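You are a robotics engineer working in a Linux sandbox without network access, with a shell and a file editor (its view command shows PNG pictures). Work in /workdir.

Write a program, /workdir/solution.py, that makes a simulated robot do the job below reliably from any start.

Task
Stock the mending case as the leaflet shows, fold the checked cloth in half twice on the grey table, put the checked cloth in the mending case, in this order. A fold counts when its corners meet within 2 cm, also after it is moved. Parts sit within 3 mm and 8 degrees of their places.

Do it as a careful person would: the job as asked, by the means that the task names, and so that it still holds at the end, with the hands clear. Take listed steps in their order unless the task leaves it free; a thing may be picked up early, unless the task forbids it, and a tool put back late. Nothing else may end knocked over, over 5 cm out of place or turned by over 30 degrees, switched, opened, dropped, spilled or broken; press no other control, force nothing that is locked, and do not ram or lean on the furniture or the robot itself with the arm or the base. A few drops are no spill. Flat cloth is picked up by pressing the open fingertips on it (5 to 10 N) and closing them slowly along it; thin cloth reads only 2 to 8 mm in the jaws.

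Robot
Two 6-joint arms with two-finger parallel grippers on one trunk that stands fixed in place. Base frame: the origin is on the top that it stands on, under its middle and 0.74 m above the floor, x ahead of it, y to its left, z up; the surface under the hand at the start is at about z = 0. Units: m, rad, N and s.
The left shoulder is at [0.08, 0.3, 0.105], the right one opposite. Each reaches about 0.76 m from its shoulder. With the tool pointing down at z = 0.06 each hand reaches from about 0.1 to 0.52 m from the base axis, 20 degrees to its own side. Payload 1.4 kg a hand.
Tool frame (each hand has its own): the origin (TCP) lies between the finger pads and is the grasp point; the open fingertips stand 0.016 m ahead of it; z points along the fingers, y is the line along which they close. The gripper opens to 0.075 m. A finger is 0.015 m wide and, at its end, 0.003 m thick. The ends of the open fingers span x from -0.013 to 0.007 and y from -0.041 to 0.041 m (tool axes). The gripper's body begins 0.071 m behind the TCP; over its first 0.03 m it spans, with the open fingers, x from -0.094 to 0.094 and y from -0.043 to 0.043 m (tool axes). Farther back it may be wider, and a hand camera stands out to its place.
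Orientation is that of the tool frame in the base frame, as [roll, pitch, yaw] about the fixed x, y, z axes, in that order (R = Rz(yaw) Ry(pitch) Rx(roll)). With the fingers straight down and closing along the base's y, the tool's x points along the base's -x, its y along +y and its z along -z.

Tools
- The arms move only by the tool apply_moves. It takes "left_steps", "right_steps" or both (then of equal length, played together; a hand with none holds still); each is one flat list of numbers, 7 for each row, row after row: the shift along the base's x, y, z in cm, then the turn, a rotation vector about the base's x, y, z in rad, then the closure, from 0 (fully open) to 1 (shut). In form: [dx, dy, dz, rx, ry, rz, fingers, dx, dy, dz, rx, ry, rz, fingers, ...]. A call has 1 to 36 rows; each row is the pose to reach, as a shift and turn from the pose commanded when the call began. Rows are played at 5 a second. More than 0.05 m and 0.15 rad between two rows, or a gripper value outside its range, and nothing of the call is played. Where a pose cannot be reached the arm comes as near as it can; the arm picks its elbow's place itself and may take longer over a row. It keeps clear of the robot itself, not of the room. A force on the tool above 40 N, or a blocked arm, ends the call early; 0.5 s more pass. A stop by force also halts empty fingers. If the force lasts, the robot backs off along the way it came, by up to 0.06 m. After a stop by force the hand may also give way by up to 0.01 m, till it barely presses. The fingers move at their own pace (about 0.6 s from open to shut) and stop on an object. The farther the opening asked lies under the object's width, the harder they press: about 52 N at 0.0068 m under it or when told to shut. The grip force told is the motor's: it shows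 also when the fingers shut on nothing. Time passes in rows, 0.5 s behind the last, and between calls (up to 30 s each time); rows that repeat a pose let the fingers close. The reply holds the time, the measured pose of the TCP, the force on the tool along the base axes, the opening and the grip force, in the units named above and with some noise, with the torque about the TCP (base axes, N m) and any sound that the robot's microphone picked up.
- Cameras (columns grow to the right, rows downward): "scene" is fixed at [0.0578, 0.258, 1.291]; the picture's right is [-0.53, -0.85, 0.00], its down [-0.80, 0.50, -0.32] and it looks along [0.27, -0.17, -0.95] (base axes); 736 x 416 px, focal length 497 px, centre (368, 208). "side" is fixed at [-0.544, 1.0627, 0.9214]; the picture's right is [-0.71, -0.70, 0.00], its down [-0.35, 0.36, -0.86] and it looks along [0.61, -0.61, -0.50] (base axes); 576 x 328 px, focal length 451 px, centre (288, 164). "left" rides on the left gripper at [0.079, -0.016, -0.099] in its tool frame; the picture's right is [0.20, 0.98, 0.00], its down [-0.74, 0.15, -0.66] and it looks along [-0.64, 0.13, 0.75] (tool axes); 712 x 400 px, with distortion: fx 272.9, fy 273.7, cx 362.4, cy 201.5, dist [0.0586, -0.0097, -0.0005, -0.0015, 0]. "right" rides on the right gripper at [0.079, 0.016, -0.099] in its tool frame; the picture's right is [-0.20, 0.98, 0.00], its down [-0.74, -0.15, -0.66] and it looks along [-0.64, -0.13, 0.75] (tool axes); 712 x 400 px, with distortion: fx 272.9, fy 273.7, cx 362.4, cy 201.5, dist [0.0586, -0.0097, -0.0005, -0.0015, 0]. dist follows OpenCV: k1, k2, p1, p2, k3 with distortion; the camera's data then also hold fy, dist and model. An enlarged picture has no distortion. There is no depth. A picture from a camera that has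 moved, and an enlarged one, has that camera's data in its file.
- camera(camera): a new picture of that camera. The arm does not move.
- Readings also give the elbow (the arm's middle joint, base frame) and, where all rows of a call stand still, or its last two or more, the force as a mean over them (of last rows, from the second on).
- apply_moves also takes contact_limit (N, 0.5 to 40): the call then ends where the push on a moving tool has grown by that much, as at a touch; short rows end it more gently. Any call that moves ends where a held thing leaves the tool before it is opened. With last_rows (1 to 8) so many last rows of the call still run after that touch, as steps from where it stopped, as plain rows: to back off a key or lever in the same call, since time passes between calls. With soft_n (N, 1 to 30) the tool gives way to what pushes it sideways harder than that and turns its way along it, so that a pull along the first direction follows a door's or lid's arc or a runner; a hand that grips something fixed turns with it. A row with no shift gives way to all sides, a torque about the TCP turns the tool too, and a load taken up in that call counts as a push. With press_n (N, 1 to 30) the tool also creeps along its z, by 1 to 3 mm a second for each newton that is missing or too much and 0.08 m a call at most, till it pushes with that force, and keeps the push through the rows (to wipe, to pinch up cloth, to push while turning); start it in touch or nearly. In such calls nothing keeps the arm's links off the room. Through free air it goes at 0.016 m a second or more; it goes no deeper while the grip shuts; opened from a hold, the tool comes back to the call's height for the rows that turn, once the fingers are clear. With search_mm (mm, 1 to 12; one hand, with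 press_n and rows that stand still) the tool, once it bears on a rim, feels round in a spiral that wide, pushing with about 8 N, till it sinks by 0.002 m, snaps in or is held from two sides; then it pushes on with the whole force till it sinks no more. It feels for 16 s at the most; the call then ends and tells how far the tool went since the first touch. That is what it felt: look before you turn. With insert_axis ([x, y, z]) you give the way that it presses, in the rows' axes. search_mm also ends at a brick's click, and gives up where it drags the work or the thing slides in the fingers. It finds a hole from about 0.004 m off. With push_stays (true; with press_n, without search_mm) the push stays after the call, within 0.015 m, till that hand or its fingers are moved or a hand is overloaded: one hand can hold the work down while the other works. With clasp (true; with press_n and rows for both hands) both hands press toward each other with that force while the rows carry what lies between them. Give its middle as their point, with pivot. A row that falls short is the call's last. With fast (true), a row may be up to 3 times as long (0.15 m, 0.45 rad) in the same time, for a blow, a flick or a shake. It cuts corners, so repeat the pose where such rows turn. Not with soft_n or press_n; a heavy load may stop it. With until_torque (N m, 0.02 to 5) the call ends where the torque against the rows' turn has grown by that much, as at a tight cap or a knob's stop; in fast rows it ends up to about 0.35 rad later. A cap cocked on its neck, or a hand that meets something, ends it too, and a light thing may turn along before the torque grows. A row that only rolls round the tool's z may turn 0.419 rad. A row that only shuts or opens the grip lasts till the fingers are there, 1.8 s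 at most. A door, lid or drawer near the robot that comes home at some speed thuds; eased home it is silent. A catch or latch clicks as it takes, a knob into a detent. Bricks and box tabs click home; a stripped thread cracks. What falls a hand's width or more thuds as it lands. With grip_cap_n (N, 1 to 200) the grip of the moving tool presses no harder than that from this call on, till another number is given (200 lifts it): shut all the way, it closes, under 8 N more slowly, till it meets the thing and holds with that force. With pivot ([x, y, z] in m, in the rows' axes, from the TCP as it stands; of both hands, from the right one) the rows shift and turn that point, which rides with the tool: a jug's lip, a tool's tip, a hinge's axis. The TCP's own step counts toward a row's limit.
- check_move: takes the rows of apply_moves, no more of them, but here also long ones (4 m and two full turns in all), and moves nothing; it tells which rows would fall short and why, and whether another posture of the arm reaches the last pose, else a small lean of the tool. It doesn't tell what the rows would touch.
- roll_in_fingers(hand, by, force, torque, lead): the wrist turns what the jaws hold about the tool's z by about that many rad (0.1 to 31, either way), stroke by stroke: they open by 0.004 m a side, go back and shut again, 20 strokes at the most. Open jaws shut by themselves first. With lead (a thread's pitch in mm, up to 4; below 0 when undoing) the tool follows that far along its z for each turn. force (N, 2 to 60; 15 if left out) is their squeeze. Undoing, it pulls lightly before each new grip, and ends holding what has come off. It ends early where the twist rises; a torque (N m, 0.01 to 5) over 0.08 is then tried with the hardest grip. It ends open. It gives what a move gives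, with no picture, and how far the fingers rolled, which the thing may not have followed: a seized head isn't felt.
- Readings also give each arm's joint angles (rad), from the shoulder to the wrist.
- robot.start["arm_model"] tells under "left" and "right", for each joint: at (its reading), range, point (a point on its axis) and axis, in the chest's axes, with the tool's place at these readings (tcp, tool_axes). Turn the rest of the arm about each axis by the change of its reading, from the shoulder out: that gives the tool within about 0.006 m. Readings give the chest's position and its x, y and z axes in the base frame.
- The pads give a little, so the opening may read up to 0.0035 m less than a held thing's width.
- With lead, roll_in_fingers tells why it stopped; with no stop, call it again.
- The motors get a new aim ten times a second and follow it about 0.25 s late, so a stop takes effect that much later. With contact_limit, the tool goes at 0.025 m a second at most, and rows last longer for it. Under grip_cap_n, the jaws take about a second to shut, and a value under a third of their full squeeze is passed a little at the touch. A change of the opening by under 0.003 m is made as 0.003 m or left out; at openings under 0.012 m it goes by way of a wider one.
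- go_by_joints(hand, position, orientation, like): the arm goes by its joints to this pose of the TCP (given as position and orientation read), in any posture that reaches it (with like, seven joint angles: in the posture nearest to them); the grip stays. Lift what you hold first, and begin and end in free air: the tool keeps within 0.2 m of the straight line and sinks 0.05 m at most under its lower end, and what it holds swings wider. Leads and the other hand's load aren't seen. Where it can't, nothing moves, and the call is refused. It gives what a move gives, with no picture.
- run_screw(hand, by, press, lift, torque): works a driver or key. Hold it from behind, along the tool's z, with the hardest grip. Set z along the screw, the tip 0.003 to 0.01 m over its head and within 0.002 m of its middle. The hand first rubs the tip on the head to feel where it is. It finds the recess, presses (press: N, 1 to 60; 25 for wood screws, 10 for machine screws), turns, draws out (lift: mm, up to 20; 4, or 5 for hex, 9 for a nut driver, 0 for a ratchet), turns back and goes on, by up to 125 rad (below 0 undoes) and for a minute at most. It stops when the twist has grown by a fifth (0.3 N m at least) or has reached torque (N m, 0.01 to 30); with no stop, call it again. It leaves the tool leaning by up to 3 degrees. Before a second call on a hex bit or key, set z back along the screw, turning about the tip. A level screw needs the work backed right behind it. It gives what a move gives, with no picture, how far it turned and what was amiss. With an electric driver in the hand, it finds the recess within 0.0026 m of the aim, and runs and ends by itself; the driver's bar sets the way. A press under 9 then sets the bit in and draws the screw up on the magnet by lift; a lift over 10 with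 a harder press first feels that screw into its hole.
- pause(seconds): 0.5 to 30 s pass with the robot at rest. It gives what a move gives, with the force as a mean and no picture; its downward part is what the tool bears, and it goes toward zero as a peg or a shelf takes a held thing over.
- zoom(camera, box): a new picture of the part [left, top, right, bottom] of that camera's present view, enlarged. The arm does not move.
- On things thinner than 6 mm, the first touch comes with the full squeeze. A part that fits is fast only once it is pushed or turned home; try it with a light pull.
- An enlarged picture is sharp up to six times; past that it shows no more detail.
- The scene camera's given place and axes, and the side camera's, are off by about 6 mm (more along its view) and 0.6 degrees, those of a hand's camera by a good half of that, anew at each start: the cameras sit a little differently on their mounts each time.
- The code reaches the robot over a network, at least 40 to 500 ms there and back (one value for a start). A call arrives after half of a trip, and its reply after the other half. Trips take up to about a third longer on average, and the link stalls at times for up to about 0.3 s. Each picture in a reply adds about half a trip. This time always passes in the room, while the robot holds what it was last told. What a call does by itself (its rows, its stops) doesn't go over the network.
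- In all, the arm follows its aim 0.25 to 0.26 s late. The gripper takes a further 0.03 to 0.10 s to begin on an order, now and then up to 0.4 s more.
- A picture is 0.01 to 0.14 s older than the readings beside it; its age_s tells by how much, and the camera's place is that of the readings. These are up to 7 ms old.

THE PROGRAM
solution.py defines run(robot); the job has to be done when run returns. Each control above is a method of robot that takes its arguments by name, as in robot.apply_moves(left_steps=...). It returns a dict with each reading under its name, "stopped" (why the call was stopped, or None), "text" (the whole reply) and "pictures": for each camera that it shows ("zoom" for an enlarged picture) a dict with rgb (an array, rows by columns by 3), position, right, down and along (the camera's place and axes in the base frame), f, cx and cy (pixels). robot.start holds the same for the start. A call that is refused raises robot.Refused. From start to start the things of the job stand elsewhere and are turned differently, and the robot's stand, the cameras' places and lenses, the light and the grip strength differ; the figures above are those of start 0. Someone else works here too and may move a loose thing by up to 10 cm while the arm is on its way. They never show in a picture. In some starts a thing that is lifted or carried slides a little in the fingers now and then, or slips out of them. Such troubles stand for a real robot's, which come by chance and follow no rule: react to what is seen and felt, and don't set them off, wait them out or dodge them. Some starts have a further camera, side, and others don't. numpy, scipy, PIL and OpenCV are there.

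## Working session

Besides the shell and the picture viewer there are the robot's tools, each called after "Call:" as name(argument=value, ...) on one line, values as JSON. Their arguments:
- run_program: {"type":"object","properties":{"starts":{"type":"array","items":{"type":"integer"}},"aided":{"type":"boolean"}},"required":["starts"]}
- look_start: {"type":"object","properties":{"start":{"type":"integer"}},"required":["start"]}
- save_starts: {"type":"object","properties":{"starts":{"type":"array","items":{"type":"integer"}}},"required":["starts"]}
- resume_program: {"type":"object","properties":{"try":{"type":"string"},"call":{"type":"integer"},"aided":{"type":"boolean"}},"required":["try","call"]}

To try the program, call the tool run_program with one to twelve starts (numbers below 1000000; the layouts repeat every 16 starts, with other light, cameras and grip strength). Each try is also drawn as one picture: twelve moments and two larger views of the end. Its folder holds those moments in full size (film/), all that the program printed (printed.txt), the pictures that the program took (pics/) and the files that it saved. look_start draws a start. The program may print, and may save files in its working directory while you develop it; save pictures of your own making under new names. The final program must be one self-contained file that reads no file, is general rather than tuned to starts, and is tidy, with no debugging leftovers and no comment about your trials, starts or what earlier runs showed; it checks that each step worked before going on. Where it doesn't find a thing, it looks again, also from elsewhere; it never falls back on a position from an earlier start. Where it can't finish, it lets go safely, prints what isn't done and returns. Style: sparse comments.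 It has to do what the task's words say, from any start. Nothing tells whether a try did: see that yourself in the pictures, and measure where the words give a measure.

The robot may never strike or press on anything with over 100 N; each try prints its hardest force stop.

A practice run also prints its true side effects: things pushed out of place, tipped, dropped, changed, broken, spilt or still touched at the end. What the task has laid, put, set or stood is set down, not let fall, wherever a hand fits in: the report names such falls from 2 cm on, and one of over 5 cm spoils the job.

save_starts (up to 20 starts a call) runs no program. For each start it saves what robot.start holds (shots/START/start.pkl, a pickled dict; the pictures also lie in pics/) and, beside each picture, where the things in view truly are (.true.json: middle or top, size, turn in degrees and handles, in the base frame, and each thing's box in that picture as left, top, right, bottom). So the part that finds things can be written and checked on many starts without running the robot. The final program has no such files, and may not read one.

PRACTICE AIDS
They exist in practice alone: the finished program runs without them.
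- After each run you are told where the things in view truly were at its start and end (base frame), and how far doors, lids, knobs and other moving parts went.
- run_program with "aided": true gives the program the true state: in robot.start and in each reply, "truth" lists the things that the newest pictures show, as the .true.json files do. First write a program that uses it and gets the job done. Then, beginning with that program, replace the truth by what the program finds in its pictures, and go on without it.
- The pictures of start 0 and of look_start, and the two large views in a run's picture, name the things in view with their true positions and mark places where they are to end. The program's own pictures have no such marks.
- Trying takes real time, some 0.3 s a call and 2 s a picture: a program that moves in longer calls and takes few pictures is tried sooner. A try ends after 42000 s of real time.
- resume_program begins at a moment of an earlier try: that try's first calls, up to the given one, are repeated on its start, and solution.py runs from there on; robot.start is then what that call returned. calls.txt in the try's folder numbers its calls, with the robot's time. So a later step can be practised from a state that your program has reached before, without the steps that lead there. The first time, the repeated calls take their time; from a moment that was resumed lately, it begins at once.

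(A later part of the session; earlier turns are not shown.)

Call:
run_program(starts=[45,9,13,29,2,0], aided=true)

```text
start 45: the program ran to its end; ended at 291 s after 164 calls; force stops 0; side effects: none; picture: runs/045_start45/film.png
truly, at the start (base frame, m): cotton spool middle [0.056, -0.473, 0.017], turned -27.0 degrees; cotton spool middle [0.288, -0.62, 0.017], turned 107.0 degrees; cotton spool middle [0.468, -0.498, 0.017], turned 150.0 degrees; cotton spool middle [0.14, -0.47, 0.017], turned 128.0 degrees; cotton spool middle [0.198, -0.545, 0.017], turned -156.0 degrees; pin pot middle [0.396, -0.567, 0.013], turned 113.0 degrees; thimble middle [0.585, -0.343, 0.011], turned 150.0 degrees; needle tube middle [0.487, -0.581, 0.031], turned -117.0 degrees; tape measure middle [0.256, -0.475, 0.008], turned 70.0 degrees; checked cloth middle [0.334, 0.066, 0.001], its own corners [[0.168, 0.244, 0.002], [0.159, -0.089, 0.001], [0.491, -0.105, 0.001], [0.5, 0.229, 0.001]], 100% lying open; grey table top [0.298, -0.07, 0.0], turned -90.0 degrees; mending case top [0.391, -0.292, 0.005], turned -90.0 degrees; mending kit leaflet middle [0.613, 0.055, 0.143], turned -87.0 degrees
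truly, at the end (base frame, m): cotton spool middle [0.056, -0.473, 0.017], turned -27.0 degrees; cotton spool middle [0.288, -0.62, 0.017], turned 107.0 degrees; cotton spool middle [0.468, -0.498, 0.017], turned 150.0 degrees; cotton spool middle [0.14, -0.47, 0.017], turned 128.0 degrees; cotton spool middle [0.198, -0.545, 0.017], turned -156.0 degrees; pin pot middle [0.396, -0.567, 0.013], turned 113.0 degrees; thimble middle [0.585, -0.343, 0.011], turned 150.0 degrees; needle tube middle [0.487, -0.581, 0.031], turned -117.0 degrees; tape measure middle [0.256, -0.475, 0.008], turned 70.0 degrees; checked cloth middle [0.388, -0.255, 0.013], its own corners [[0.399, -0.112, 0.001], [0.327, -0.213, 0.022], [0.319, -0.204, 0.022], [0.39, -0.127, 0.004]], 32% lying open; grey table top [0.298, -0.07, 0.0], turned -90.0 degrees; mending case top [0.391, -0.292, 0.005], turned -90.0 degrees; mending case middle [0.348, -0.292, 0.017], turned -90.0 degrees

start 9: the program ran to its end; ended at 313 s after 158 calls; force stops 0; side effects: none; picture: runs/045_start9/film.png
truly, at the start (base frame, m): cotton spool middle [0.367, -0.557, 0.017], turned -92.0 degrees; cotton spool middle [0.422, -0.606, 0.017], turned 103.0 degrees; cotton spool middle [0.454, -0.67, 0.017], turned 170.0 degrees; cotton spool middle [0.14, -0.508, 0.017], turned 2.0 degrees; cotton spool middle [0.188, -0.489, 0.017], turned 12.0 degrees; pin pot middle [0.661, -0.443, 0.013], turned 84.0 degrees; thimble middle [0.395, -0.515, 0.011], turned 91.0 degrees; needle tube middle [0.45, -0.559, 0.031], turned -173.0 degrees; tape measure middle [0.298, -0.525, 0.008], turned -175.0 degrees; checked cloth middle [0.336, 0.042, 0.001], its own corners [[0.105, 0.118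, 0.002], [0.256, -0.179, 0.001], [0.555, -0.034, 0.001], [0.404, 0.264, 0.001]], 100% lying open; grey table top [0.348, -0.12, 0.0], turned -90.0 degrees; mending case top [0.441, -0.342, 0.005], turned -90.0 degrees; mending kit leaflet middle [0.66, 0.069, 0.143], turned -92.0 degrees; mending case middle [0.398, -0.342, 0.017], turned -90.0 degrees
truly, at the end (base frame, m): cotton spool middle [0.367, -0.557, 0.017], turned -92.0 degrees; cotton spool middle [0.422, -0.606, 0.017], turned 103.0 degrees; cotton spool middle [0.454, -0.67, 0.017], turned 170.0 degrees; cotton spool middle [0.14, -0.508, 0.017], turned 2.0 degrees; cotton spool middle [0.188, -0.489, 0.017], turned 12.0 degrees; pin pot middle [0.661, -0.443, 0.013], turned 84.0 degrees; thimble middle [0.395, -0.515, 0.011], turned 91.0 degrees; needle tube middle [0.45, -0.559, 0.031], turned -173.0 degrees; tape measure middle [0.298, -0.525, 0.008], turned -175.0 degrees; checked cloth middle [0.407, -0.279, 0.019], its own corners [[0.318, -0.148, 0.001], [0.365, -0.248, 0.012], [0.36, -0.246, 0.013], [0.327, -0.169, 0.001]], 27% lying open; grey table top [0.348, -0.12, 0.0], turned -90.0 degrees; mending case top [0.441, -0.342, 0.005], turned -90.0 degrees; mending case middle [0.398, -0.342, 0.017], turned -90.0 degrees

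start 13: the program ran to its end; ended at 301 s after 163 calls; force stops 0; side effects: none; picture: runs/045_start13/film.png
truly, at the start (base frame, m): cotton spool middle [0.056, -0.473, 0.017], turned -27.0 degrees; cotton spool middle [0.288, -0.62, 0.017], turned 107.0 degrees; cotton spool middle [0.468, -0.498, 0.017], turned 150.0 degrees; cotton spool middle [0.14, -0.47, 0.017], turned 128.0 degrees; cotton spool middle [0.198, -0.545, 0.017], turned -156.0 degrees; pin pot middle [0.396, -0.567, 0.013], turned 113.0 degrees; thimble middle [0.585, -0.343, 0.011], turned 150.0 degrees; needle tube middle [0.487, -0.581, 0.031], turned -117.0 degrees; tape measure middle [0.256, -0.475, 0.008], turned 70.0 degrees; checked cloth middle [0.334, 0.066, 0.001], its own corners [[0.168, 0.244, 0.002], [0.159, -0.089, 0.001], [0.491, -0.105, 0.001], [0.5, 0.229, 0.001]], 100% lying open; grey table top [0.298, -0.07, 0.0], turned -90.0 degrees; mending case top [0.391, -0.292, 0.005], turned -90.0 degrees; mending kit leaflet middle [0.613, 0.055, 0.143], turned -87.0 degrees
truly, at the end (base frame, m): cotton spool middle [0.056, -0.473, 0.017], turned -27.0 degrees; cotton spool middle [0.288, -0.62, 0.017], turned 107.0 degrees; cotton spool middle [0.468, -0.498, 0.017], turned 150.0 degrees; cotton spool middle [0.14, -0.47, 0.017], turned 128.0 degrees; cotton spool middle [0.198, -0.545, 0.017], turned -156.0 degrees; pin pot middle [0.396, -0.567, 0.013], turned 113.0 degrees; thimble middle [0.585, -0.343, 0.011], turned 150.0 degrees; needle tube middle [0.487, -0.581, 0.031], turned -117.0 degrees; tape measure middle [0.256, -0.475, 0.008], turned 70.0 degrees; checked cloth middle [0.381, -0.286, 0.011], its own corners [[0.295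, -0.202, 0.006], [0.307, -0.218, 0.023], [0.293, -0.219, 0.019], [0.298, -0.216, 0.008]], 26% lying open; grey table top [0.298, -0.07, 0.0], turned -90.0 degrees; mending case top [0.391, -0.292, 0.005], turned -90.0 degrees; mending case middle [0.348, -0.292, 0.017], turned -90.0 degrees

start 29: the program ran to its end; ended at 289 s after 158 calls; force stops 0; side effects: none; picture: runs/045_start29/film.png
truly, at the start (base frame, m): cotton spool middle [0.056, -0.473, 0.017], turned -27.0 degrees; cotton spool middle [0.288, -0.62, 0.017], turned 107.0 degrees; cotton spool middle [0.468, -0.498, 0.017], turned 150.0 degrees; cotton spool middle [0.14, -0.47, 0.017], turned 128.0 degrees; cotton spool middle [0.198, -0.545, 0.017], turned -156.0 degrees; pin pot middle [0.396, -0.567, 0.013], turned 113.0 degrees; thimble middle [0.585, -0.343, 0.011], turned 150.0 degrees; needle tube middle [0.487, -0.581, 0.031], turned -117.0 degrees; tape measure middle [0.256, -0.475, 0.008], turned 70.0 degrees; checked cloth middle [0.334, 0.066, 0.001], its own corners [[0.168, 0.244, 0.002], [0.159, -0.089, 0.001], [0.491, -0.105, 0.001], [0.5, 0.229, 0.001]], 100% lying open; grey table top [0.298, -0.07, 0.0], turned -90.0 degrees; mending case top [0.391, -0.292, 0.005], turned -90.0 degrees; mending kit leaflet middle [0.613, 0.055, 0.143], turned -87.0 degrees
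truly, at the end (base frame, m): cotton spool middle [0.056, -0.473, 0.017], turned -27.0 degrees; cotton spool middle [0.288, -0.62, 0.017], turned 107.0 degrees; cotton spool middle [0.468, -0.498, 0.017], turned 150.0 degrees; cotton spool middle [0.14, -0.47, 0.017], turned 128.0 degrees; cotton spool middle [0.198, -0.545, 0.017], turned -156.0 degrees; pin pot middle [0.396, -0.567, 0.013], turned 113.0 degrees; thimble middle [0.585, -0.343, 0.011], turned 150.0 degrees; needle tube middle [0.487, -0.581, 0.031], turned -117.0 degrees; tape measure middle [0.256, -0.475, 0.008], turned 70.0 degrees; checked cloth middle [0.389, -0.285, 0.01], its own corners [[0.306, -0.198, 0.006], [0.32, -0.205, 0.011], [0.301, -0.213, 0.016], [0.315, -0.209, 0.008]], 27% lying open; grey table top [0.298, -0.07, 0.0], turned -90.0 degrees; mending case top [0.391, -0.292, 0.005], turned -90.0 degrees; mending case middle [0.348, -0.292, 0.017], turned -90.0 degrees

start 2: the program ran to its end; ended at 274 s after 158 calls; force stops 0; side effects: none; picture: runs/045_start2/film.png
truly, at the start (base frame, m): cotton spool middle [0.306, -0.59, 0.017], turned 42.0 degrees; cotton spool middle [0.118, -0.582, 0.017], turned -128.0 degrees; cotton spool middle [0.396, -0.587, 0.017], turned -150.0 degrees; cotton spool middle [-0.015, -0.398, 0.017], turned 23.0 degrees; cotton spool middle [0.114, -0.524, 0.017], turned 66.0 degrees; pin pot middle [0.403, -0.642, 0.013], turned 72.0 degrees; thimble middle [0.24, -0.616, 0.011], turned 137.0 degrees; needle tube middle [0.537, -0.478, 0.031], turned -17.0 degrees; tape measure middle [0.127, -0.659, 0.008], turned 171.0 degrees; checked cloth middle [0.277, -0.04, 0.001], its own corners [[0.059, 0.07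, 0.002], [0.166, -0.246, 0.001], [0.483, -0.146, 0.001], [0.377, 0.17, 0.001]], 100% lying open; grey table top [0.298, -0.17, 0.0], turned -90.0 degrees; mending case top [0.391, -0.392, 0.005], turned -90.0 degrees; mending case middle [0.348, -0.392, 0.017], turned -90.0 degrees; mending kit leaflet middle [0.613, -0.023, 0.143], turned -88.0 degrees
truly, at the end (base frame, m): cotton spool middle [0.306, -0.59, 0.017], turned 42.0 degrees; cotton spool middle [0.118, -0.582, 0.017], turned -128.0 degrees; cotton spool middle [0.396, -0.587, 0.017], turned -150.0 degrees; cotton spool middle [-0.015, -0.398, 0.017], turned 23.0 degrees; cotton spool middle [0.114, -0.524, 0.017], turned 66.0 degrees; pin pot middle [0.403, -0.642, 0.013], turned 72.0 degrees; thimble middle [0.24, -0.616, 0.011], turned 137.0 degrees; needle tube middle [0.537, -0.478, 0.031], turned -17.0 degrees; tape measure middle [0.127, -0.659, 0.008], turned 171.0 degrees; checked cloth middle [0.385, -0.384, 0.01], its own corners [[0.293, -0.304, 0.006], [0.305, -0.315, 0.016], [0.286, -0.324, 0.013], [0.299, -0.331, 0.008]], 27% lying open; grey table top [0.298, -0.17, 0.0], turned -90.0 degrees; mending case top [0.391, -0.392, 0.005], turned -90.0 degrees; mending case middle [0.348, -0.392, 0.017], turned -90.0 degrees

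start 0: the program ran to its end; ended at 396 s after 180 calls; force stops 0; side effects: none; picture: runs/045_start0/film.png
truly, at the start (base frame, m): cotton spool middle [0.608, -0.289, 0.017], turned -85.0 degrees; cotton spool middle [0.57, -0.341, 0.017], turned -99.0 degrees; cotton spool middle [0.171, -0.197, 0.017], turned 55.0 degrees; cotton spool middle [0.337, -0.315, 0.017], turned 88.0 degrees; cotton spool middle [0.617, -0.213, 0.017], turned -111.0 degrees; pin pot middle [0.293, -0.381, 0.013], turned 149.0 degrees; thimble middle [0.333, -0.47, 0.011], turned -112.0 degrees; needle tube middle [0.398, -0.299, 0.031], turned 33.0 degrees; tape measure middle [0.475, -0.467, 0.008], turned -158.0 degrees; checked cloth middle [0.386, 0.232, 0.001], its own corners [[0.227, 0.417, 0.002], [0.205, 0.084, 0.001], [0.536, 0.055, 0.001], [0.559, 0.388, 0.001]], 100% lying open; grey table top [0.348, 0.08, 0.0], turned -90.0 degrees; mending case top [0.441, -0.142, 0.005], turned -90.0 degrees; mending case middle [0.398, -0.142, 0.017], turned -90.0 degrees; mending kit leaflet middle [0.647, 0.203, 0.143], turned -90.0 degrees
truly, at the end (base frame, m): cotton spool middle [0.608, -0.289, 0.017], turned -85.0 degrees; cotton spool middle [0.57, -0.341, 0.017], turned -99.0 degrees; cotton spool middle [0.171, -0.197, 0.017], turned 55.0 degrees; cotton spool middle [0.337, -0.315, 0.017], turned 88.0 degrees; cotton spool middle [0.617, -0.213, 0.017], turned -111.0 degrees; pin pot middle [0.293, -0.381, 0.013], turned 149.0 degrees; thimble middle [0.333, -0.47, 0.011], turned -112.0 degrees; needle tube middle [0.398, -0.299, 0.031], turned 33.0 degrees; tape measure middle [0.475, -0.467, 0.008], turned -158.0 degrees; checked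 cloth middle [0.426, -0.094, 0.019], its own corners [[0.428, 0.066, 0.003], [0.363, -0.08, 0.019], [0.347, -0.073, 0.015], [0.448, 0.039, 0.001]], 28% lying open; grey table top [0.348, 0.08, 0.0], turned -90.0 degrees; mending case top [0.441, -0.142, 0.005], turned -90.0 degrees; mending kit leaflet middle [0.647, 0.203, 0.143], turned -90.0 degrees; mending case middle [0.398, -0.142, 0.017], turned -90.0 degrees
```

```bash
cd /workdir && for s in 0 2 9 13 29 45; do ./cg2 045 ready1 "sheet|CRASH" $s | head -2;  ./cg2 045 fold1 . $s | grep -Ev "^==|^guess|^found|^slide|now pressed|now shut|now aimed|splays|^beside|TIGHT|^laid" | cut -c1-150 | sed 's/^now //'; done
```

```text
== 0
sheet [351. 194.] 1.54 [337. 168.] 0.93 | 03:-26,1 z1,8 12:-18,1 z2,5 | max 26 0.021 0.51
sheet [281. 166.] 1.53 [340. 175.] 0.91 | 03:-32,-1 z1,3 12:-18,1 z1,4 | max 32 0.016 0.51
sheet [362. 273.] 1.52 [177. 340.] 0.90 | 03:0,-33 z1,3 12:-1,-8 z1,3 | max 33 0.016 0.52
sheet [287. 147.] 1.51 [178. 339.] 0.90 | 03:0,-32 z1,3 12:-1,-9 z1,3 | max 32 0.016 0.52
l pinch 1:-1,-6,1 2:-2,-15,3
GAP 3.6 2.9
l aim_at_other_end 0:-3,-3,1 3:3,-33,5
held l1:7,-1,19 l2:4,-1,12 gaps 3.6 2.9
down 241,252,1 269,232,8 268,233,14 245,231,3 | 270,227,14 262,115,16
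open 245,249,1 262,230,19 250,231,22 248,230,3 | 267,227,42 257,111,37
away 254,248,1 259,232,18 250,234,17 258,230,3 | 265,285,87 259,59,85
sheet [332. 163.] 0.00 [175. 169.] 0.94 | @252,234 -1,12,1 4,-4,18 -5,-2,17 3,-6,3 | max 23 0.033 0.27
sheet [438. 125.] 1.54 [169. 178.] 0.93 | @358,196 -2,12,1 4,-3,18 -6,-2,17 2,-6,3 | max 23 0.034 0.27
shut | @358,195 -2,13,1 6,-7,18 -6,-1,17 2,-5,3 | max 27 0.039 0.27
GAP 3.1
sheet [419. -83.] 1.52 [301. 134.] 0.73 | 03:20,-27 z3,1 12:-16,7 z19,15 | max 33 0.044 0.28
== 2
sheet [355. 77.] 0.04 [170. 340.] 0.94 | 03:-23,-6 z1,3 12:-17,2 z2,3 | max 23 0.016 0.52
sheet [252. -5.] 1.56 [169. 340.] 0.94 | 03:5,-22 z1,3 12:-3,-18 z1,3 | max 22 0.016 0.51
sheet [269. 2.] 0.01 [340. 169.] 0.94 | 03:6,-23 z1,3 12:-3,-17 z1,3 | max 23 0.016 0.52
l pinch 1:2,-5,1 2:-1,-22,3
GAP 3.4 2.2
l aim_at_other_end 0:-1,-4,1 3:8,-23,3
held l1:11,2,7 l2:-3,1,-9 gaps 3.4 2.2
down 235,111,1 271,104,15 269,104,36 243,96,3 | 271,91,15 279,2,18
open 220,100,1 258,104,19 220,91,17 227,85,3 | 265,95,38 272,-3,42
away 233,101,1 248,101,12 228,90,9 240,87,3 | 255,153,82 281,-62,83
sheet [329. 40.] 0.24 [176. 171.] 0.93 | @232,73 -4,6,1 11,6,12 -9,-5,9 3,-8,3 | max 23 0.024 0.27
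sheet [395. -84.] 0.02 [174. 171.] 0.94 | @310,-30 -2,8,1 12,4,12 -10,-2,9 0,-8,3 | max 22 0.024 0.27
shut | @308,-38 -2,11,1 11,3,11 -10,-3,9 1,-10,3 | max 21 0.031 0.26
GAP 3.6
sheet [390. -357.] 0.13 [174. 174.] 0.90 | @296,-318 -3,14,6 9,4,16 -10,-6,13 3,-12,8 | max 27 0.03 0.27
== 9
sheet [359. 92.] 1.54 [340. 171.] 0.93 | 03:-26,-2 z1,4 12:-12,3 z2,5 | max 26 0.015 0.52
sheet [266. -4.] 1.54 [170. 338.] 0.93 | 03:3,-27 z1,4 12:-4,-11 z2,5 | max 27 0.015 0.51
sheet [274. 13.] 1.54 [170. 338.] 0.93 | 03:3,-26 z1,4 12:-4,-11 z2,4 | max 26 0.015 0.51
l pinch 1:2,-6,2 2:-2,-17,4
GAP 4.3 2.9
l aim_at_other_end 0:0,-4,1 3:7,-26,3
held l1:6,14,17 l2:14,3,9 gaps 4.1 2.7
down 239,121,1 280,106,11 268,116,11 245,104,7 | 267,101,14 271,-1,13
open 240,120,1 261,112,21 250,117,17 246,105,3 | 262,103,39 268,-3,39
away 251,120,1 254,115,12 250,118,13 257,105,3 | 253,158,81 278,-58,84
sheet [336. 46.] 0.11 [170. 174.] 0.95 | @260,108 -2,6,1 1,0,12 -3,4,13 4,-10,3 | max 17 0.03 0.27
sheet [426. -53.] 0.05 [170. 173.] 0.95 | @355,16 -1,6,1 1,0,12 -3,4,13 3,-10,3 | max 17 0.029 0.27
shut | @355,15 -2,6,1 1,1,12 -3,3,14 3,-10,3 | max 18 0.028 0.27
GAP 1.7
sheet [396. -267.] 0.16 [141. 270.] 0.70 | @342,-203 -24,55,1 22,-45,12 18,-43,13 -16,34,1 | max 111 0.044 0.27
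== 13
sheet [359. 107.] 1.55 [344. 168.] 0.93 | 03:-24,-6 z1,4 12:-13,1 z1,4 | max 24 0.015 0.52
sheet [254. -3.] 1.54 [171. 342.] 0.93 | 03:5,-25 z1,4 12:-1,-13 z1,4 | max 25 0.016 0.53
sheet [273. 32.] 1.55 [172. 342.] 0.93 | 03:6,-24 z1,4 12:-1,-12 z1,4 | max 24 0.015 0.53
l pinch 1:0,-5,1 2:-1,-17,4
GAP 3.6 2.2
l aim_at_other_end 0:0,-1,1 3:9,-22,3
held l1:19,3,10 l2:14,3,6 gaps 3.4 2.2
down 232,146,1 270,138,10 269,138,16 239,128,7 | 269,121,17 271,22,12
open 225,142,1 248,138,19 235,139,18 231,129,3 | 261,125,42 268,22,41
away 239,144,1 249,140,17 240,140,13 245,131,3 | 251,182,85 279,-32,84
sheet [336. 78.] 0.20 [170. 170.] 0.94 | @238,149 -4,5,1 6,1,17 -3,1,13 2,-8,3 | max 19 0.024 0.27
sheet [392. -20.] 0.00 [170. 169.] 0.95 | @306,67 -4,6,1 6,0,17 -3,1,13 0,-8,3 | max 19 0.024 0.27
shut | @308,62 -4,9,1 8,-4,18 -4,-1,14 0,-4,3 | max 25 0.032 0.25
GAP 3.2
sheet [388. -300.] 0.06 [167. 185.] 0.91 | @298,-214 -3,12,6 9,-4,23 -5,-5,19 0,-2,8 | max 26 0.033 0.26
== 29
sheet [355. 122.] 0.03 [170. 340.] 0.94 | 03:-23,-8 z1,3 12:-17,1 z2,4 | max 24 0.016 0.52
sheet [264. 17.] 1.51 [171. 339.] 0.92 | 03:5,-23 z1,3 12:-2,-17 z2,4 | max 23 0.016 0.51
sheet [274. 40.] 1.55 [169. 340.] 0.93 | 03:6,-23 z1,3 12:-2,-17 z2,4 | max 23 0.016 0.51
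l pinch 1:0,-6,2 2:-2,-23,4
GAP 2.3 2.3
l aim_at_other_end 0:-3,-3,1 3:8,-20,3
held l1:9,-2,11 l2:2,-1,-2 gaps 2.3 2.3
down 245,166,1 271,154,10 272,155,25 255,155,3 | 276,144,12 279,40,12
open 249,166,1 270,156,5 257,148,25 258,156,3 | 274,146,40 276,38,38
away 261,169,1 274,159,6 254,153,10 269,159,3 | 264,204,82 284,-14,84
sheet [341. 86.] 0.01 [171. 172.] 0.93 | @262,150 -4,9,1 10,-1,6 -10,-7,10 4,-1,3 | max 21 0.03 0.27
sheet [392. -5.] 0.01 [170. 172.] 0.94 | @312,61 -4,9,1 10,-1,6 -10,-7,9 4,-1,3 | max 21 0.029 0.27
shut | @312,58 -3,8,1 9,0,6 -10,-6,9 5,-2,3 | max 20 0.03 0.26
GAP 2.9
sheet [386. -274.] 1.55 [170. 171.] 0.93 | @310,-206 -4,8,6 10,1,11 -10,-7,16 4,-3,8 | max 21 0.034 0.27
== 45
sheet [358. 110.] 1.57 [344. 169.] 0.93 | 03:-26,-5 z1,3 12:-13,2 z2,4 | max 26 0.015 0.52
sheet [270. 4.] 1.52 [173. 342.] 0.93 | 03:4,-27 z1,3 12:-3,-13 z2,4 | max 27 0.015 0.52
sheet [275. 29.] 1.57 [174. 342.] 0.93 | 03:5,-26 z1,3 12:-2,-13 z2,4 | max 26 0.015 0.52
l pinch 1:2,-3,2 2:-0,-16,4
GAP 3.5 2.9
l aim_at_other_end 0:-0,-0,1 3:6,-25,3
held l1:15,1,11 l2:14,2,4 gaps 3.4 2.9
down 234,148,1 266,135,11 266,138,17 240,131,10 | 267,120,16 270,22,17
open 229,147,1 261,136,18 226,143,16 231,133,3 | 259,123,39 264,17,38
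away 244,152,1 244,138,16 235,150,11 245,138,2 | 252,181,82 274,-33,85
sheet [310. 62.] 1.46 [170. 178.] 0.92 | @248,150 2,8,1 2,-6,16 -7,6,11 3,-6,2 | max 20 0.029 0.27
sheet [377. -18.] 0.00 [177. 169.] 0.93 | @306,64 2,8,1 2,-6,16 -8,4,11 4,-6,2 | max 20 0.029 0.27
shut | @307,62 2,9,1 3,-7,16 -7,3,11 3,-5,3 | max 21 0.028 0.27
GAP 1.9
sheet [376. -271.] 0.73 [226. 207.] 0.70 | 399,-112,1 327,-213,22 319,-204,22 390,-127,4 | max 108 0.033 0.32
```

```bash
cd /workdir && for s in 0 2 9 13 29 45; do echo == $s; W=200 ./lg 045_start$s | sed -n '/STATE ready1/,/STATE fold1/p' | grep -E "held|now (down|open|away)" | sed 's/^[0-9]* [0-9]*s //; s/^now //' ; done; python3 wv.py "04[45]_start[29]" 4 470 "who=='leave' and k<2" crop
```

```text
== 0
held l3:14,-2,11 r2:13,1,13 gaps 2.6 2.6
down 439,359,2 429,31,2 400,33,12 403,359,10 | 405,343,6 401,46,9
open 441,358,1 429,31,2 407,33,5 411,359,7 | 406,343,6 401,47,10
away 441,358,1 429,31,2 411,32,5 415,359,8 | 407,400,87 398,-14,86
== 2
held l3:10,0,10 r2:18,2,15 gaps 2.8 2.5
down 433,251,1 443,-83,2 418,-82,7 398,243,13 | 399,233,9 419,-65,8
open 433,251,1 443,-83,2 426,-81,3 409,245,4 | 399,233,9 422,-64,8
away 433,251,1 443,-83,2 426,-81,3 410,245,3 | 394,293,81 430,-122,82
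== 9
held l3:11,1,11 r2:14,1,14 gaps 2.0 2.7
down 449,260,1 438,-74,2 413,-70,9 414,257,9 | 412,245,5 414,-55,8
open 450,260,1 438,-73,2 419,-69,6 421,257,4 | 412,245,5 414,-55,8
away 450,260,1 438,-73,2 426,-70,5 424,258,4 | 412,306,78 416,-113,83
== 13
held l3:12,0,13 r2:16,-1,14 gaps 2.6 2.8
down 444,278,1 439,-55,1 413,-55,9 409,272,8 | 409,259,6 412,-39,9
open 445,278,1 438,-55,1 423,-54,4 418,272,4 | 410,259,5 414,-37,10
away 445,278,1 438,-55,1 425,-54,4 421,272,4 | 408,317,77 417,-95,85
== 29
held l3:11,-2,10 r2:16,-0,14 gaps 2.6 2.7
down 436,296,1 443,-38,2 417,-38,8 402,288,12 | 405,277,7 417,-21,8
open 436,296,1 443,-38,2 426,-37,4 412,288,4 | 405,277,7 418,-21,8
away 436,296,1 443,-38,2 426,-37,4 413,288,3 | 402,335,79 423,-77,83
== 45
held l3:12,-1,13 r2:15,-1,14 gaps 2.7 2.7
down 443,281,1 438,-52,1 412,-49,9 407,276,9 | 408,264,7 412,-33,8
open 443,281,1 438,-52,1 420,-50,3 415,276,3 | 408,264,6 412,-33,8
away 443,281,1 438,-52,2 425,-50,4 417,276,3 | 407,322,78 415,-92,82
8
```

View /workdir/v/a.png

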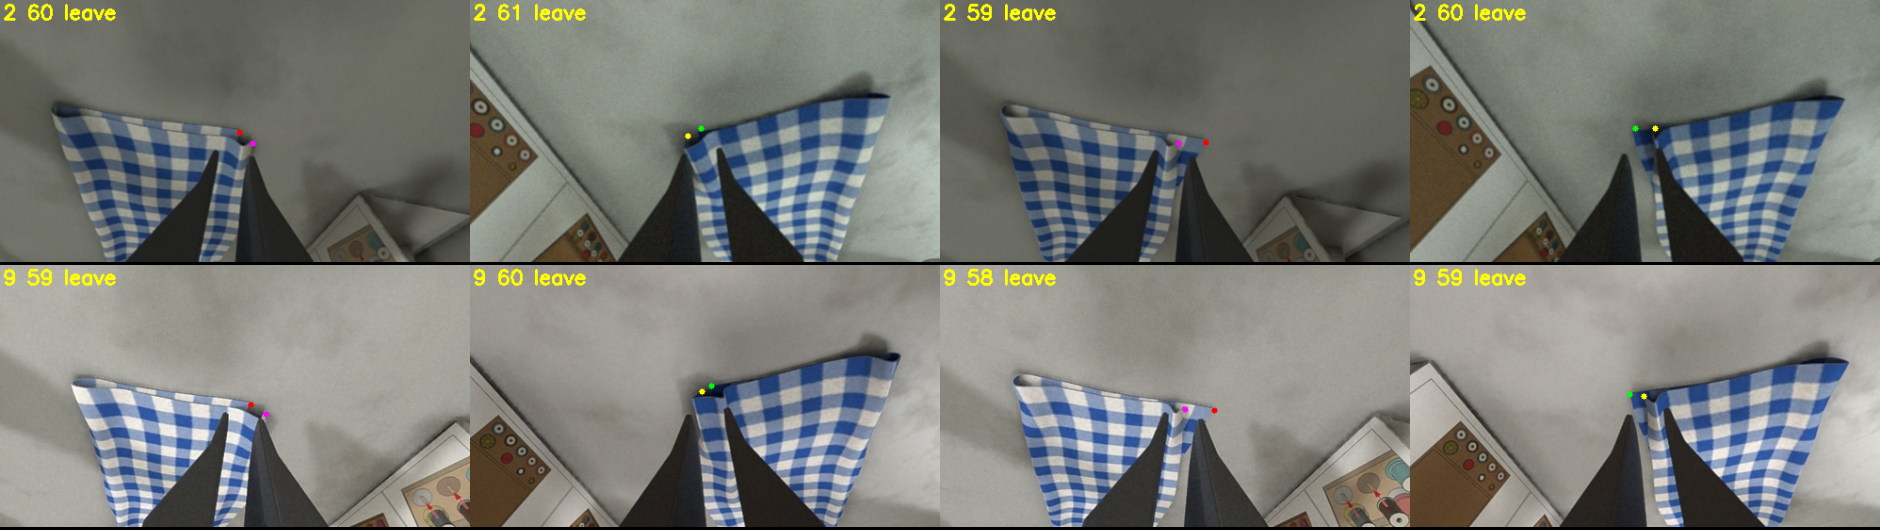

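```bash
cd /workdir
python3 - <<'E'
from ed import *
f='7_cloth.py'
between(f,"    def pin_and_open","    def leave",'''    def settle(self, *stop):
        for arm in self.arms:
            arm.settle(*arm.leaning([self.tool(arm, *stop)]), .008)

    def pin_and_open(self, onward, toward, opening):
        """Hold the cloth down with one finger while the other one opens, a little higher, onward or back."""
        openings = np.r_[0, 0, np.linspace(0, opening, 7)]
        forces = np.minimum(2 * np.arange(9), PIN_FORCE)
        self.rig.play({arm: ([arm.pressing(tool, force) for force, tool in zip(forces, arm.leaning(
            [self.tool(arm, onward + min(toward, 0) * gap, 0, -.08 * toward, gap) for gap in openings]))], openings)
                       for arm in self.arms})

''')
sub(f,"""        self.go((short + .02, .035), (short, .004))
        dev_now(self.rig, 'down')  #D
        self.rig.play({arm: ([arm.goal] * 3, .016) for arm in self.arms})
        dev_now(self.rig, 'open')  #D
""","""        self.go((short + .02, .035), (short + .004, .012))
        self.settle(short, .007)
        dev_now(self.rig, 'down')  #D
        self.pin_and_open(short, -1, .04)
        dev_now(self.rig, 'open')  #D
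        self.go(*[(short - .04 + back, height, .08, .04) for back, height in ((0, .008), (.004, .03))], step=.008)
        dev_now(self.rig, 'lifted')  #D
        self.rig.play({arm: (line(arm.goal, self.tool(arm, short - T['press'], .03), 1, 1, 5), 0) for arm in self.arms})
        self.go((short - T['press'], .004), step=.006)
        self.pin_and_open(short - T['press'], -1, .03)
""")
sub(f,"short=.024,","short=.025, press=.011,")
sub(f,"""        self.go((-.025, .04, .3), (0, .008, 0))
""","""        self.go((-.025, .04, .3), (-.004, .016, .35))
        self.settle(0, .01, .35)
""")
between(f,"        self.pin_and_open(0, -.08, .03)","\n\nclass Folder",'''        self.rig.play({arm: ([shifted(arm.goal, .003 * Z)] * 3, .02) for arm in self.arms})
        self.rig.carry({arm: [shifted(arm.goal, height * Z - back * self.onward) for back, height in ((.008, .006), (.012, .03))]
                        for arm in self.arms}, .006)
        for _ in range(2):
            dev_now(self.rig, 'open')  #D
            self.rig.play({arm: (line(arm.goal, self.tool(arm, -.014, .035, -.08), 1, 1, 6), 0) for arm in self.arms})
            self.go((-.014, .006, -.08), step=.008)
            self.pin_and_open(-.014, 1, .055)
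            self.rig.carry({arm: [shifted(arm.tool, height * Z) for height in (.006, .035)] for arm in self.arms}, .008)
''')
between(f,"        tilt, opening = T['stow_tilt'], .05",None,'''        opening, depth = .045, T['depth']

        def tool(frame, inward, height, tilt=.03, gap=0.):
            """The pose with the inner fingertip at this place."""
            turn = rot(-tilt * Y)
            return frame @ at_tip([inward, 0, height] - gap / 2 * turn @ X, turn @ hand_down(-PI / 2, .35))

        arm.set_opening(opening)
        arm.travel(*arm.leaning([tool(edge, depth, .05, gap=opening)]))
        arm.settle(*arm.leaning([tool(edge, depth, .02, gap=opening)]))
        arm.follow([arm.pressing(*arm.leaning([tool(edge, depth, height, gap=opening)]), force)
                    for height, force in ((.014, 0), (.008, 0), (.004, 2), (.004, 5), (.004, 5))])
        arm.look(); dev_cloth('beside')  #D
        squeeze(rig, {arm: lambda gap: arm.pressing(*arm.leaning([tool(edge, depth, .004, gap=gap)]), 5)}, opening)
        arm.look(); dev_cloth('shut'); dev('GAP', arm.gap * 1000)  #D
        rig.carry({arm: [tool(edge, depth - .015, .04, .3), *(tool(tray, inward + depth - length / 2, height, .4) for inward, height in
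                                                             ((.19, .05), (.12, .05), (.03, .035), (0, .018)))]})
        arm.look(); dev_cloth('laid')  #D
        arm.follow([shifted(arm.goal, [0, gap / 2, gap / 4]) for gap in (.012, .02, .03)], [.012, .02, .03])
        arm.withdraw()
        self.sheet = Sheet(tray, [length, width])
''')
sub(f,"stow_tilt=.4, stow_z=.004,","depth=.028,")
sub('../x/c10.py',"f.arrange(flat(apply(f.tray,.27*X)),-Y,-Y,.025)","f.arrange(flat(apply(f.tray,.26*X)),X,-Y,.025)")
E
python3 bx.py x/c10.py && python3 -u mock.py 0 2 13 | cut -c1-190
```

```text
2111 lines
== 0
15 26s  slide [0.3    0.1698 0.    ] -0.2 left right [0.36 0.33 0.32 0.28] [0.36 0.1  0.28 0.06] expect sheet [300. 170.] 0.00 [340. 340.] 0.93
31 60s  TIGHT r ['fold', 'make', 'take_up', 'pinch'] 4 [ 0.5  -0.02  0.03] own 185 range 0.34
32 62s  TIGHT r ['make', 'take_up', 'pinch', 'squeeze'] 4 [ 0.5  -0.02  0.03] own 173 range 0.23
33 66s  TIGHT r ['take_up', 'pinch', 'go', 'carry'] 8 [ 0.49 -0.01  0.03] own 176 range 0.25
43 99s  CRASH Trouble('the right arm is too short') [('run', 2109), ('fold', 1979), ('make', 1828), ('play', 1165)]
== 2
15 26s  slide [0.3    0.0378 0.    ] -0.2 left right [0.32 0.11 0.32 0.15] [ 0.32 -0.12  0.28 -0.07] expect sheet [300.  38.] 0.00 [340. 340.] 0.93
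56 130s  TIGHT l ['run', 'fold', 'arrange', 'slide'] 121 [ 0.2  -0.14  0.09] own 7 range 0.43
59 141s  slide [0.28   0.0028 0.    ] 1.5708 left [ 0.3   0.2   0.13 -0.08] expect sheet [261. -42.] 1.57 [166. 333.] 1.00
70 163s  slide [0.28   0.0028 0.    ] 0.0 right [ 0.27 -0.01  0.29  0.03] expect sheet [280.   3.] 1.57 [166. 333.] 1.00
114 270s  slide [ 0.3984 -0.1076  0.    ] -1.5708 right [ 0.4   0.04  0.4  -0.15] expect sheet [ 398. -108.] -1.57 [166. 166.] 1.00
== 13
5 3s  TIGHT r ['stand_aside', 'go_to_any', 'travel', 'follow'] -29 [ 0.15 -0.72  0.29] own 153 range 0.22
16 31s  slide [0.3    0.0743 0.    ] -0.2 left right [0.32 0.17 0.32 0.19] [ 0.32 -0.06  0.28 -0.04] expect sheet [300.  74.] 0.00 [340. 340.] 0.93
60 138s  TIGHT l ['run', 'fold', 'arrange', 'slide'] 78 [ 0.23 -0.12  0.09] own 9 range 0.54
63 149s  slide [0.28   0.0393 0.    ] 1.5708 left [ 0.29  0.21  0.15 -0.07] expect sheet [261. -18.] 1.57 [166. 333.] 1.00
71 166s  slide [0.28   0.0393 0.    ] 0.0 left [0.27 0.02 0.29 0.08] expect sheet [280.  39.] 1.57 [166. 333.] 1.00
84 194s  TIGHT r ['fold', 'make', 'take_up', 'pinch'] 6 [ 0.4  -0.17  0.05] own 215 range 0.68
85 196s  TIGHT r ['make', 'take_up', 'pinch', 'squeeze'] 4 [ 0.42 -0.17  0.04] own 213 range 0.64
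86 200s  TIGHT r ['take_up', 'pinch', 'go', 'carry'] 7 [ 0.42 -0.17  0.05] own 214 range 0.65
117 274s  slide [ 0.3969 -0.0413  0.    ] -1.5708 left [ 0.39  0.11  0.42 -0.07] expect sheet [391. -35.] -1.57 [166. 166.] 1.00
```

```bash
cd /workdir && python3 - <<'E'
from ed import *
f='7_cloth.py'
sub('5_robot.py',"def carry(self, ways, step=.012):","def carry(self, ways, step=.012, opening=None):")
sub('5_robot.py',"(arm.leaning(tools[1:] + tools[-1:]), None)","(arm.leaning(tools[1:] + tools[-1:]), opening)")
sub(f,"""    def go(self, *stops, arms=None, step=.012):
        self.rig.carry({arm: [self.tool(arm, *stop) for stop in stops] for arm in arms or self.arms}, step)
""","""    def go(self, *stops, arms=None, step=.012, opening=None):
        self.rig.carry({arm: [self.tool(arm, *stop) for stop in stops] for arm in arms or self.arms}, step, opening)
""")
sub(f,"""        self.corners[right] = self.corners[left] + spacing * across
""","""        self.corners[right] = self.corners[left] + spacing * across
        self.within_reach(.75)
""")
between(f,"    def settle(self, *stop):","    def leave",'''    def settle(self, *stop):
        for arm in self.arms:
            arm.settle(self.tool(arm, *stop), .008)

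    def pin_and_open(self, onward, toward, opening):
        """Hold the cloth down with one finger while the other one opens, a little higher, onward or back."""
        openings = np.r_[0, 0, np.linspace(0, opening, 7)]
        forces = np.minimum(2 * np.arange(9), PIN_FORCE)
        self.rig.play({arm: ([arm.pressing(self.tool(arm, onward + min(toward, 0) * gap, 0, -.08 * toward, gap), force)
                              for gap, force in zip(openings, forces)], openings) for arm in self.arms})
        self.rig.carry({arm: [shifted(arm.tool, height * Z) for height in (.006, .032)] for arm in self.arms}, .008)
        dev_now(self.rig, 'open')  #D

    def stroke(self, onward, toward, length):
        self.go(*[(onward, .032, -.08 * toward)] * 3, opening=0)
        self.go((onward, .003 * self.LAYERS, -.08 * toward), step=.008)
        self.pin_and_open(onward, toward, length)

''')
between(f,"        self.rig.carry({arm: [shifted(arm.tool, height * Z - apart","        dev_now(self.rig, 'away')","        self.rig.carry({arm: [shifted(arm.goal, .02 * Z), shifted(arm.goal, .05 * Z - .06 * self.inward(arm))] for arm in self.arms})\n")
sub(f,"dev_now(self.rig, 'away'); ","")
between(f,"        dev_now(self.rig, 'open')  #D\n        self.go(*[(short - .04","        self.leave()","        self.stroke(short - T['press'], -1, .035)\n")
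between(f,"        for _ in range(2):\n            dev_now(self.rig, 'open')","\n\nclass Folder","""        dev_now(self.rig, 'open')  #D
        for _ in range(2):
            self.stroke(-.014, 1, .055)
""")
E
python3 bx.py x/c10.py && python3 -u mock.py 0 6 | cut -c1-190;  sed -n '/^class FirstFold/,/^class Folder/p' src/7_cloth.py
```

```text
2109 lines
== 0
15 26s  slide [0.3    0.1698 0.    ] -0.2 left right [0.36 0.33 0.32 0.28] [0.36 0.1  0.28 0.06] expect sheet [300. 170.] 0.00 [340. 340.] 0.93
31 60s  TIGHT r ['fold', 'make', 'take_up', 'pinch'] 4 [ 0.5  -0.02  0.03] own 185 range 0.34
32 62s  TIGHT r ['make', 'take_up', 'pinch', 'squeeze'] 4 [ 0.5  -0.02  0.03] own 173 range 0.23
33 66s  TIGHT r ['take_up', 'pinch', 'go', 'carry'] 8 [ 0.49 -0.01  0.03] own 176 range 0.25
61 138s  slide [0.28   0.1348 0.    ] 1.5708 left [0.32 0.19 0.24 0.14] expect sheet [260. 155.] 0.00 [166. 333.] 1.00
68 154s  TIGHT l ['fold', 'arrange', 'slide', 'carry'] 11 [ 0.28 -0.03  0.06] own 118 range 0.35
69 156s  TIGHT l ['run', 'fold', 'arrange', 'slide'] -2 [ 0.28 -0.05  0.04] own 132 range 0.35
72 166s  slide [0.28   0.1348 0.    ] 1.5708 left [0.27 0.02 0.46 0.29] expect sheet [331. 275.] 1.57 [166. 333.] 1.00
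80 187s  slide [0.28   0.1348 0.    ] 0.0 left [0.32 0.24 0.27 0.1 ] expect sheet [280. 135.] 1.57 [166. 333.] 1.00
126 297s  slide [0.4443 0.1198 0.    ] -1.5708 left [0.32 0.22 0.49 0.16] expect sheet [444. 120.] -1.57 [166. 166.] 1.00
== 6
15 27s  slide [0.3   0.168 0.   ] -0.2 left right [0.36 0.33 0.32 0.28] [0.36 0.1  0.28 0.06] expect sheet [300. 168.] 0.00 [340. 340.] 0.93
31 62s  TIGHT r ['fold', 'make', 'take_up', 'pinch'] 5 [ 0.5  -0.02  0.03] own 184 range 0.33
32 64s  TIGHT r ['make', 'take_up', 'pinch', 'squeeze'] 5 [ 0.5  -0.02  0.03] own 171 range 0.22
33 68s  TIGHT r ['take_up', 'pinch', 'go', 'carry'] 9 [ 0.49 -0.02  0.03] own 174 range 0.24
61 139s  slide [0.28  0.133 0.   ] 1.5708 left [0.32 0.19 0.24 0.14] expect sheet [260. 153.] 0.00 [166. 333.] 1.00
71 164s  slide [0.28  0.133 0.   ] 1.5708 left [0.31 0.09 0.42 0.2 ] expect sheet [342. 212.] 0.79 [166. 333.] 1.00
79 183s  slide [0.28  0.133 0.   ] 0.7854 left [0.27 0.26 0.2  0.12] expect sheet [280. 133.] 1.57 [166. 333.] 1.00
126 296s  slide [0.4348 0.118  0.    ] -1.5708 left [0.4  0.22 0.49 0.06] expect sheet [441.  99.] -1.57 [166. 166.] 1.00
135 316s  TIGHT r ['<module>', 'run', 'stow', 'follow'] 0 [ 0.41 -0.02  0.03] own 213 range 0.56
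136 318s  TIGHT r ['<module>', 'run', 'stow', 'squeeze'] 2 [ 0.41 -0.02  0.03] own 212 range 0.52
class FirstFold(Fold):
    """The cloth is lifted and laid down turned over, so that the crease left by the pinch ends up lying flat."""
    LAYERS, INSETS, SPLAYS = 1, (.021, .021), (.15, .15)

    def make(self, beside):
        self.take_up()
        self.go((.02, .08, .1), (.02, .16, .4))
        self.square_up(beside + [.47, .19, 0])
        self.go((.01, .27, .8), (.01, T['hang'], 1.1), (.01, T['hang'], 1.1))
        dev_now(self.rig, 'hanging'); self.rig.look()  #D
        self.splays = dict(zip(self.arms, self.SPLAYS))
        self.go((.035, .31, 1), (.075, .28, .8), (.2, .16, .3))
        dev_now(self.rig, 'trailing')  #D
        self.corners = {arm: corner + .045 * self.onward for arm, corner in self.corners.items()}
        self.go((.115, .12, .1), (.06, .06))
        self.aim_at_other_end(1)
        short = T['short']
        self.go((short + .02, .035), (short + .004, .012))
        self.settle(short, .007)
        dev_now(self.rig, 'down')  #D
        self.pin_and_open(short, -1, .04)
        self.stroke(short - T['press'], -1, .035)
        self.leave()
        return Sheet(pose(np.mean([*self.corners.values()], 0) - CLOTH / 4 * X), [CLOTH / 2, CLOTH])


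class SecondFold(Fold):
    """The far end is turned over onto the near one. The left hand has the corners, the right one the first fold."""
    LAYERS, INSETS, SPLAYS = 2, (.027, .03), (.6, .55)

    def make(self, beside):
        self.take_up()
        self.go((.03, .08))
        self.square_up(beside + [.28, .16, 0])
        self.splays = dict(zip(self.arms, (.68, .44)))
        self.go((-.14, .17, .3), (-.18, .17, .5), (-.09, .12, .3), (-.06, .05, .3))
        self.aim_at_other_end(-1)
        self.corners = {arm: corner + land * self.onward + T['side'] * Y for (arm, corner), land in zip(self.corners.items(), T['land'])}
        self.go((-.025, .04, .3), (-.004, .016, .35))
        self.settle(0, .01, .35)
        dev_now(self.rig, 'down')  #D
        self.stroke_open()
        self.leave()
        return Sheet(pose(np.mean([*self.corners.values()], 0) + (CLOTH / 4 - .02) * X), [CLOTH / 2, CLOTH / 2])

    def stroke_open(self):
        """Let go of the pinched ridge, which now lies folded back, and stroke it flat."""
        self.rig.play({arm: ([shifted(arm.goal, .003 * Z)] * 3, .02) for arm in self.arms})
        self.rig.carry({arm: [shifted(arm.goal, height * Z - back * self.onward) for back, height in ((.008, .006), (.012, .03))]
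                        for arm in self.arms}, .006)
        dev_now(self.rig, 'open')  #D
        for _ in range(2):
            self.stroke(-.014, 1, .055)


class Folder:
```

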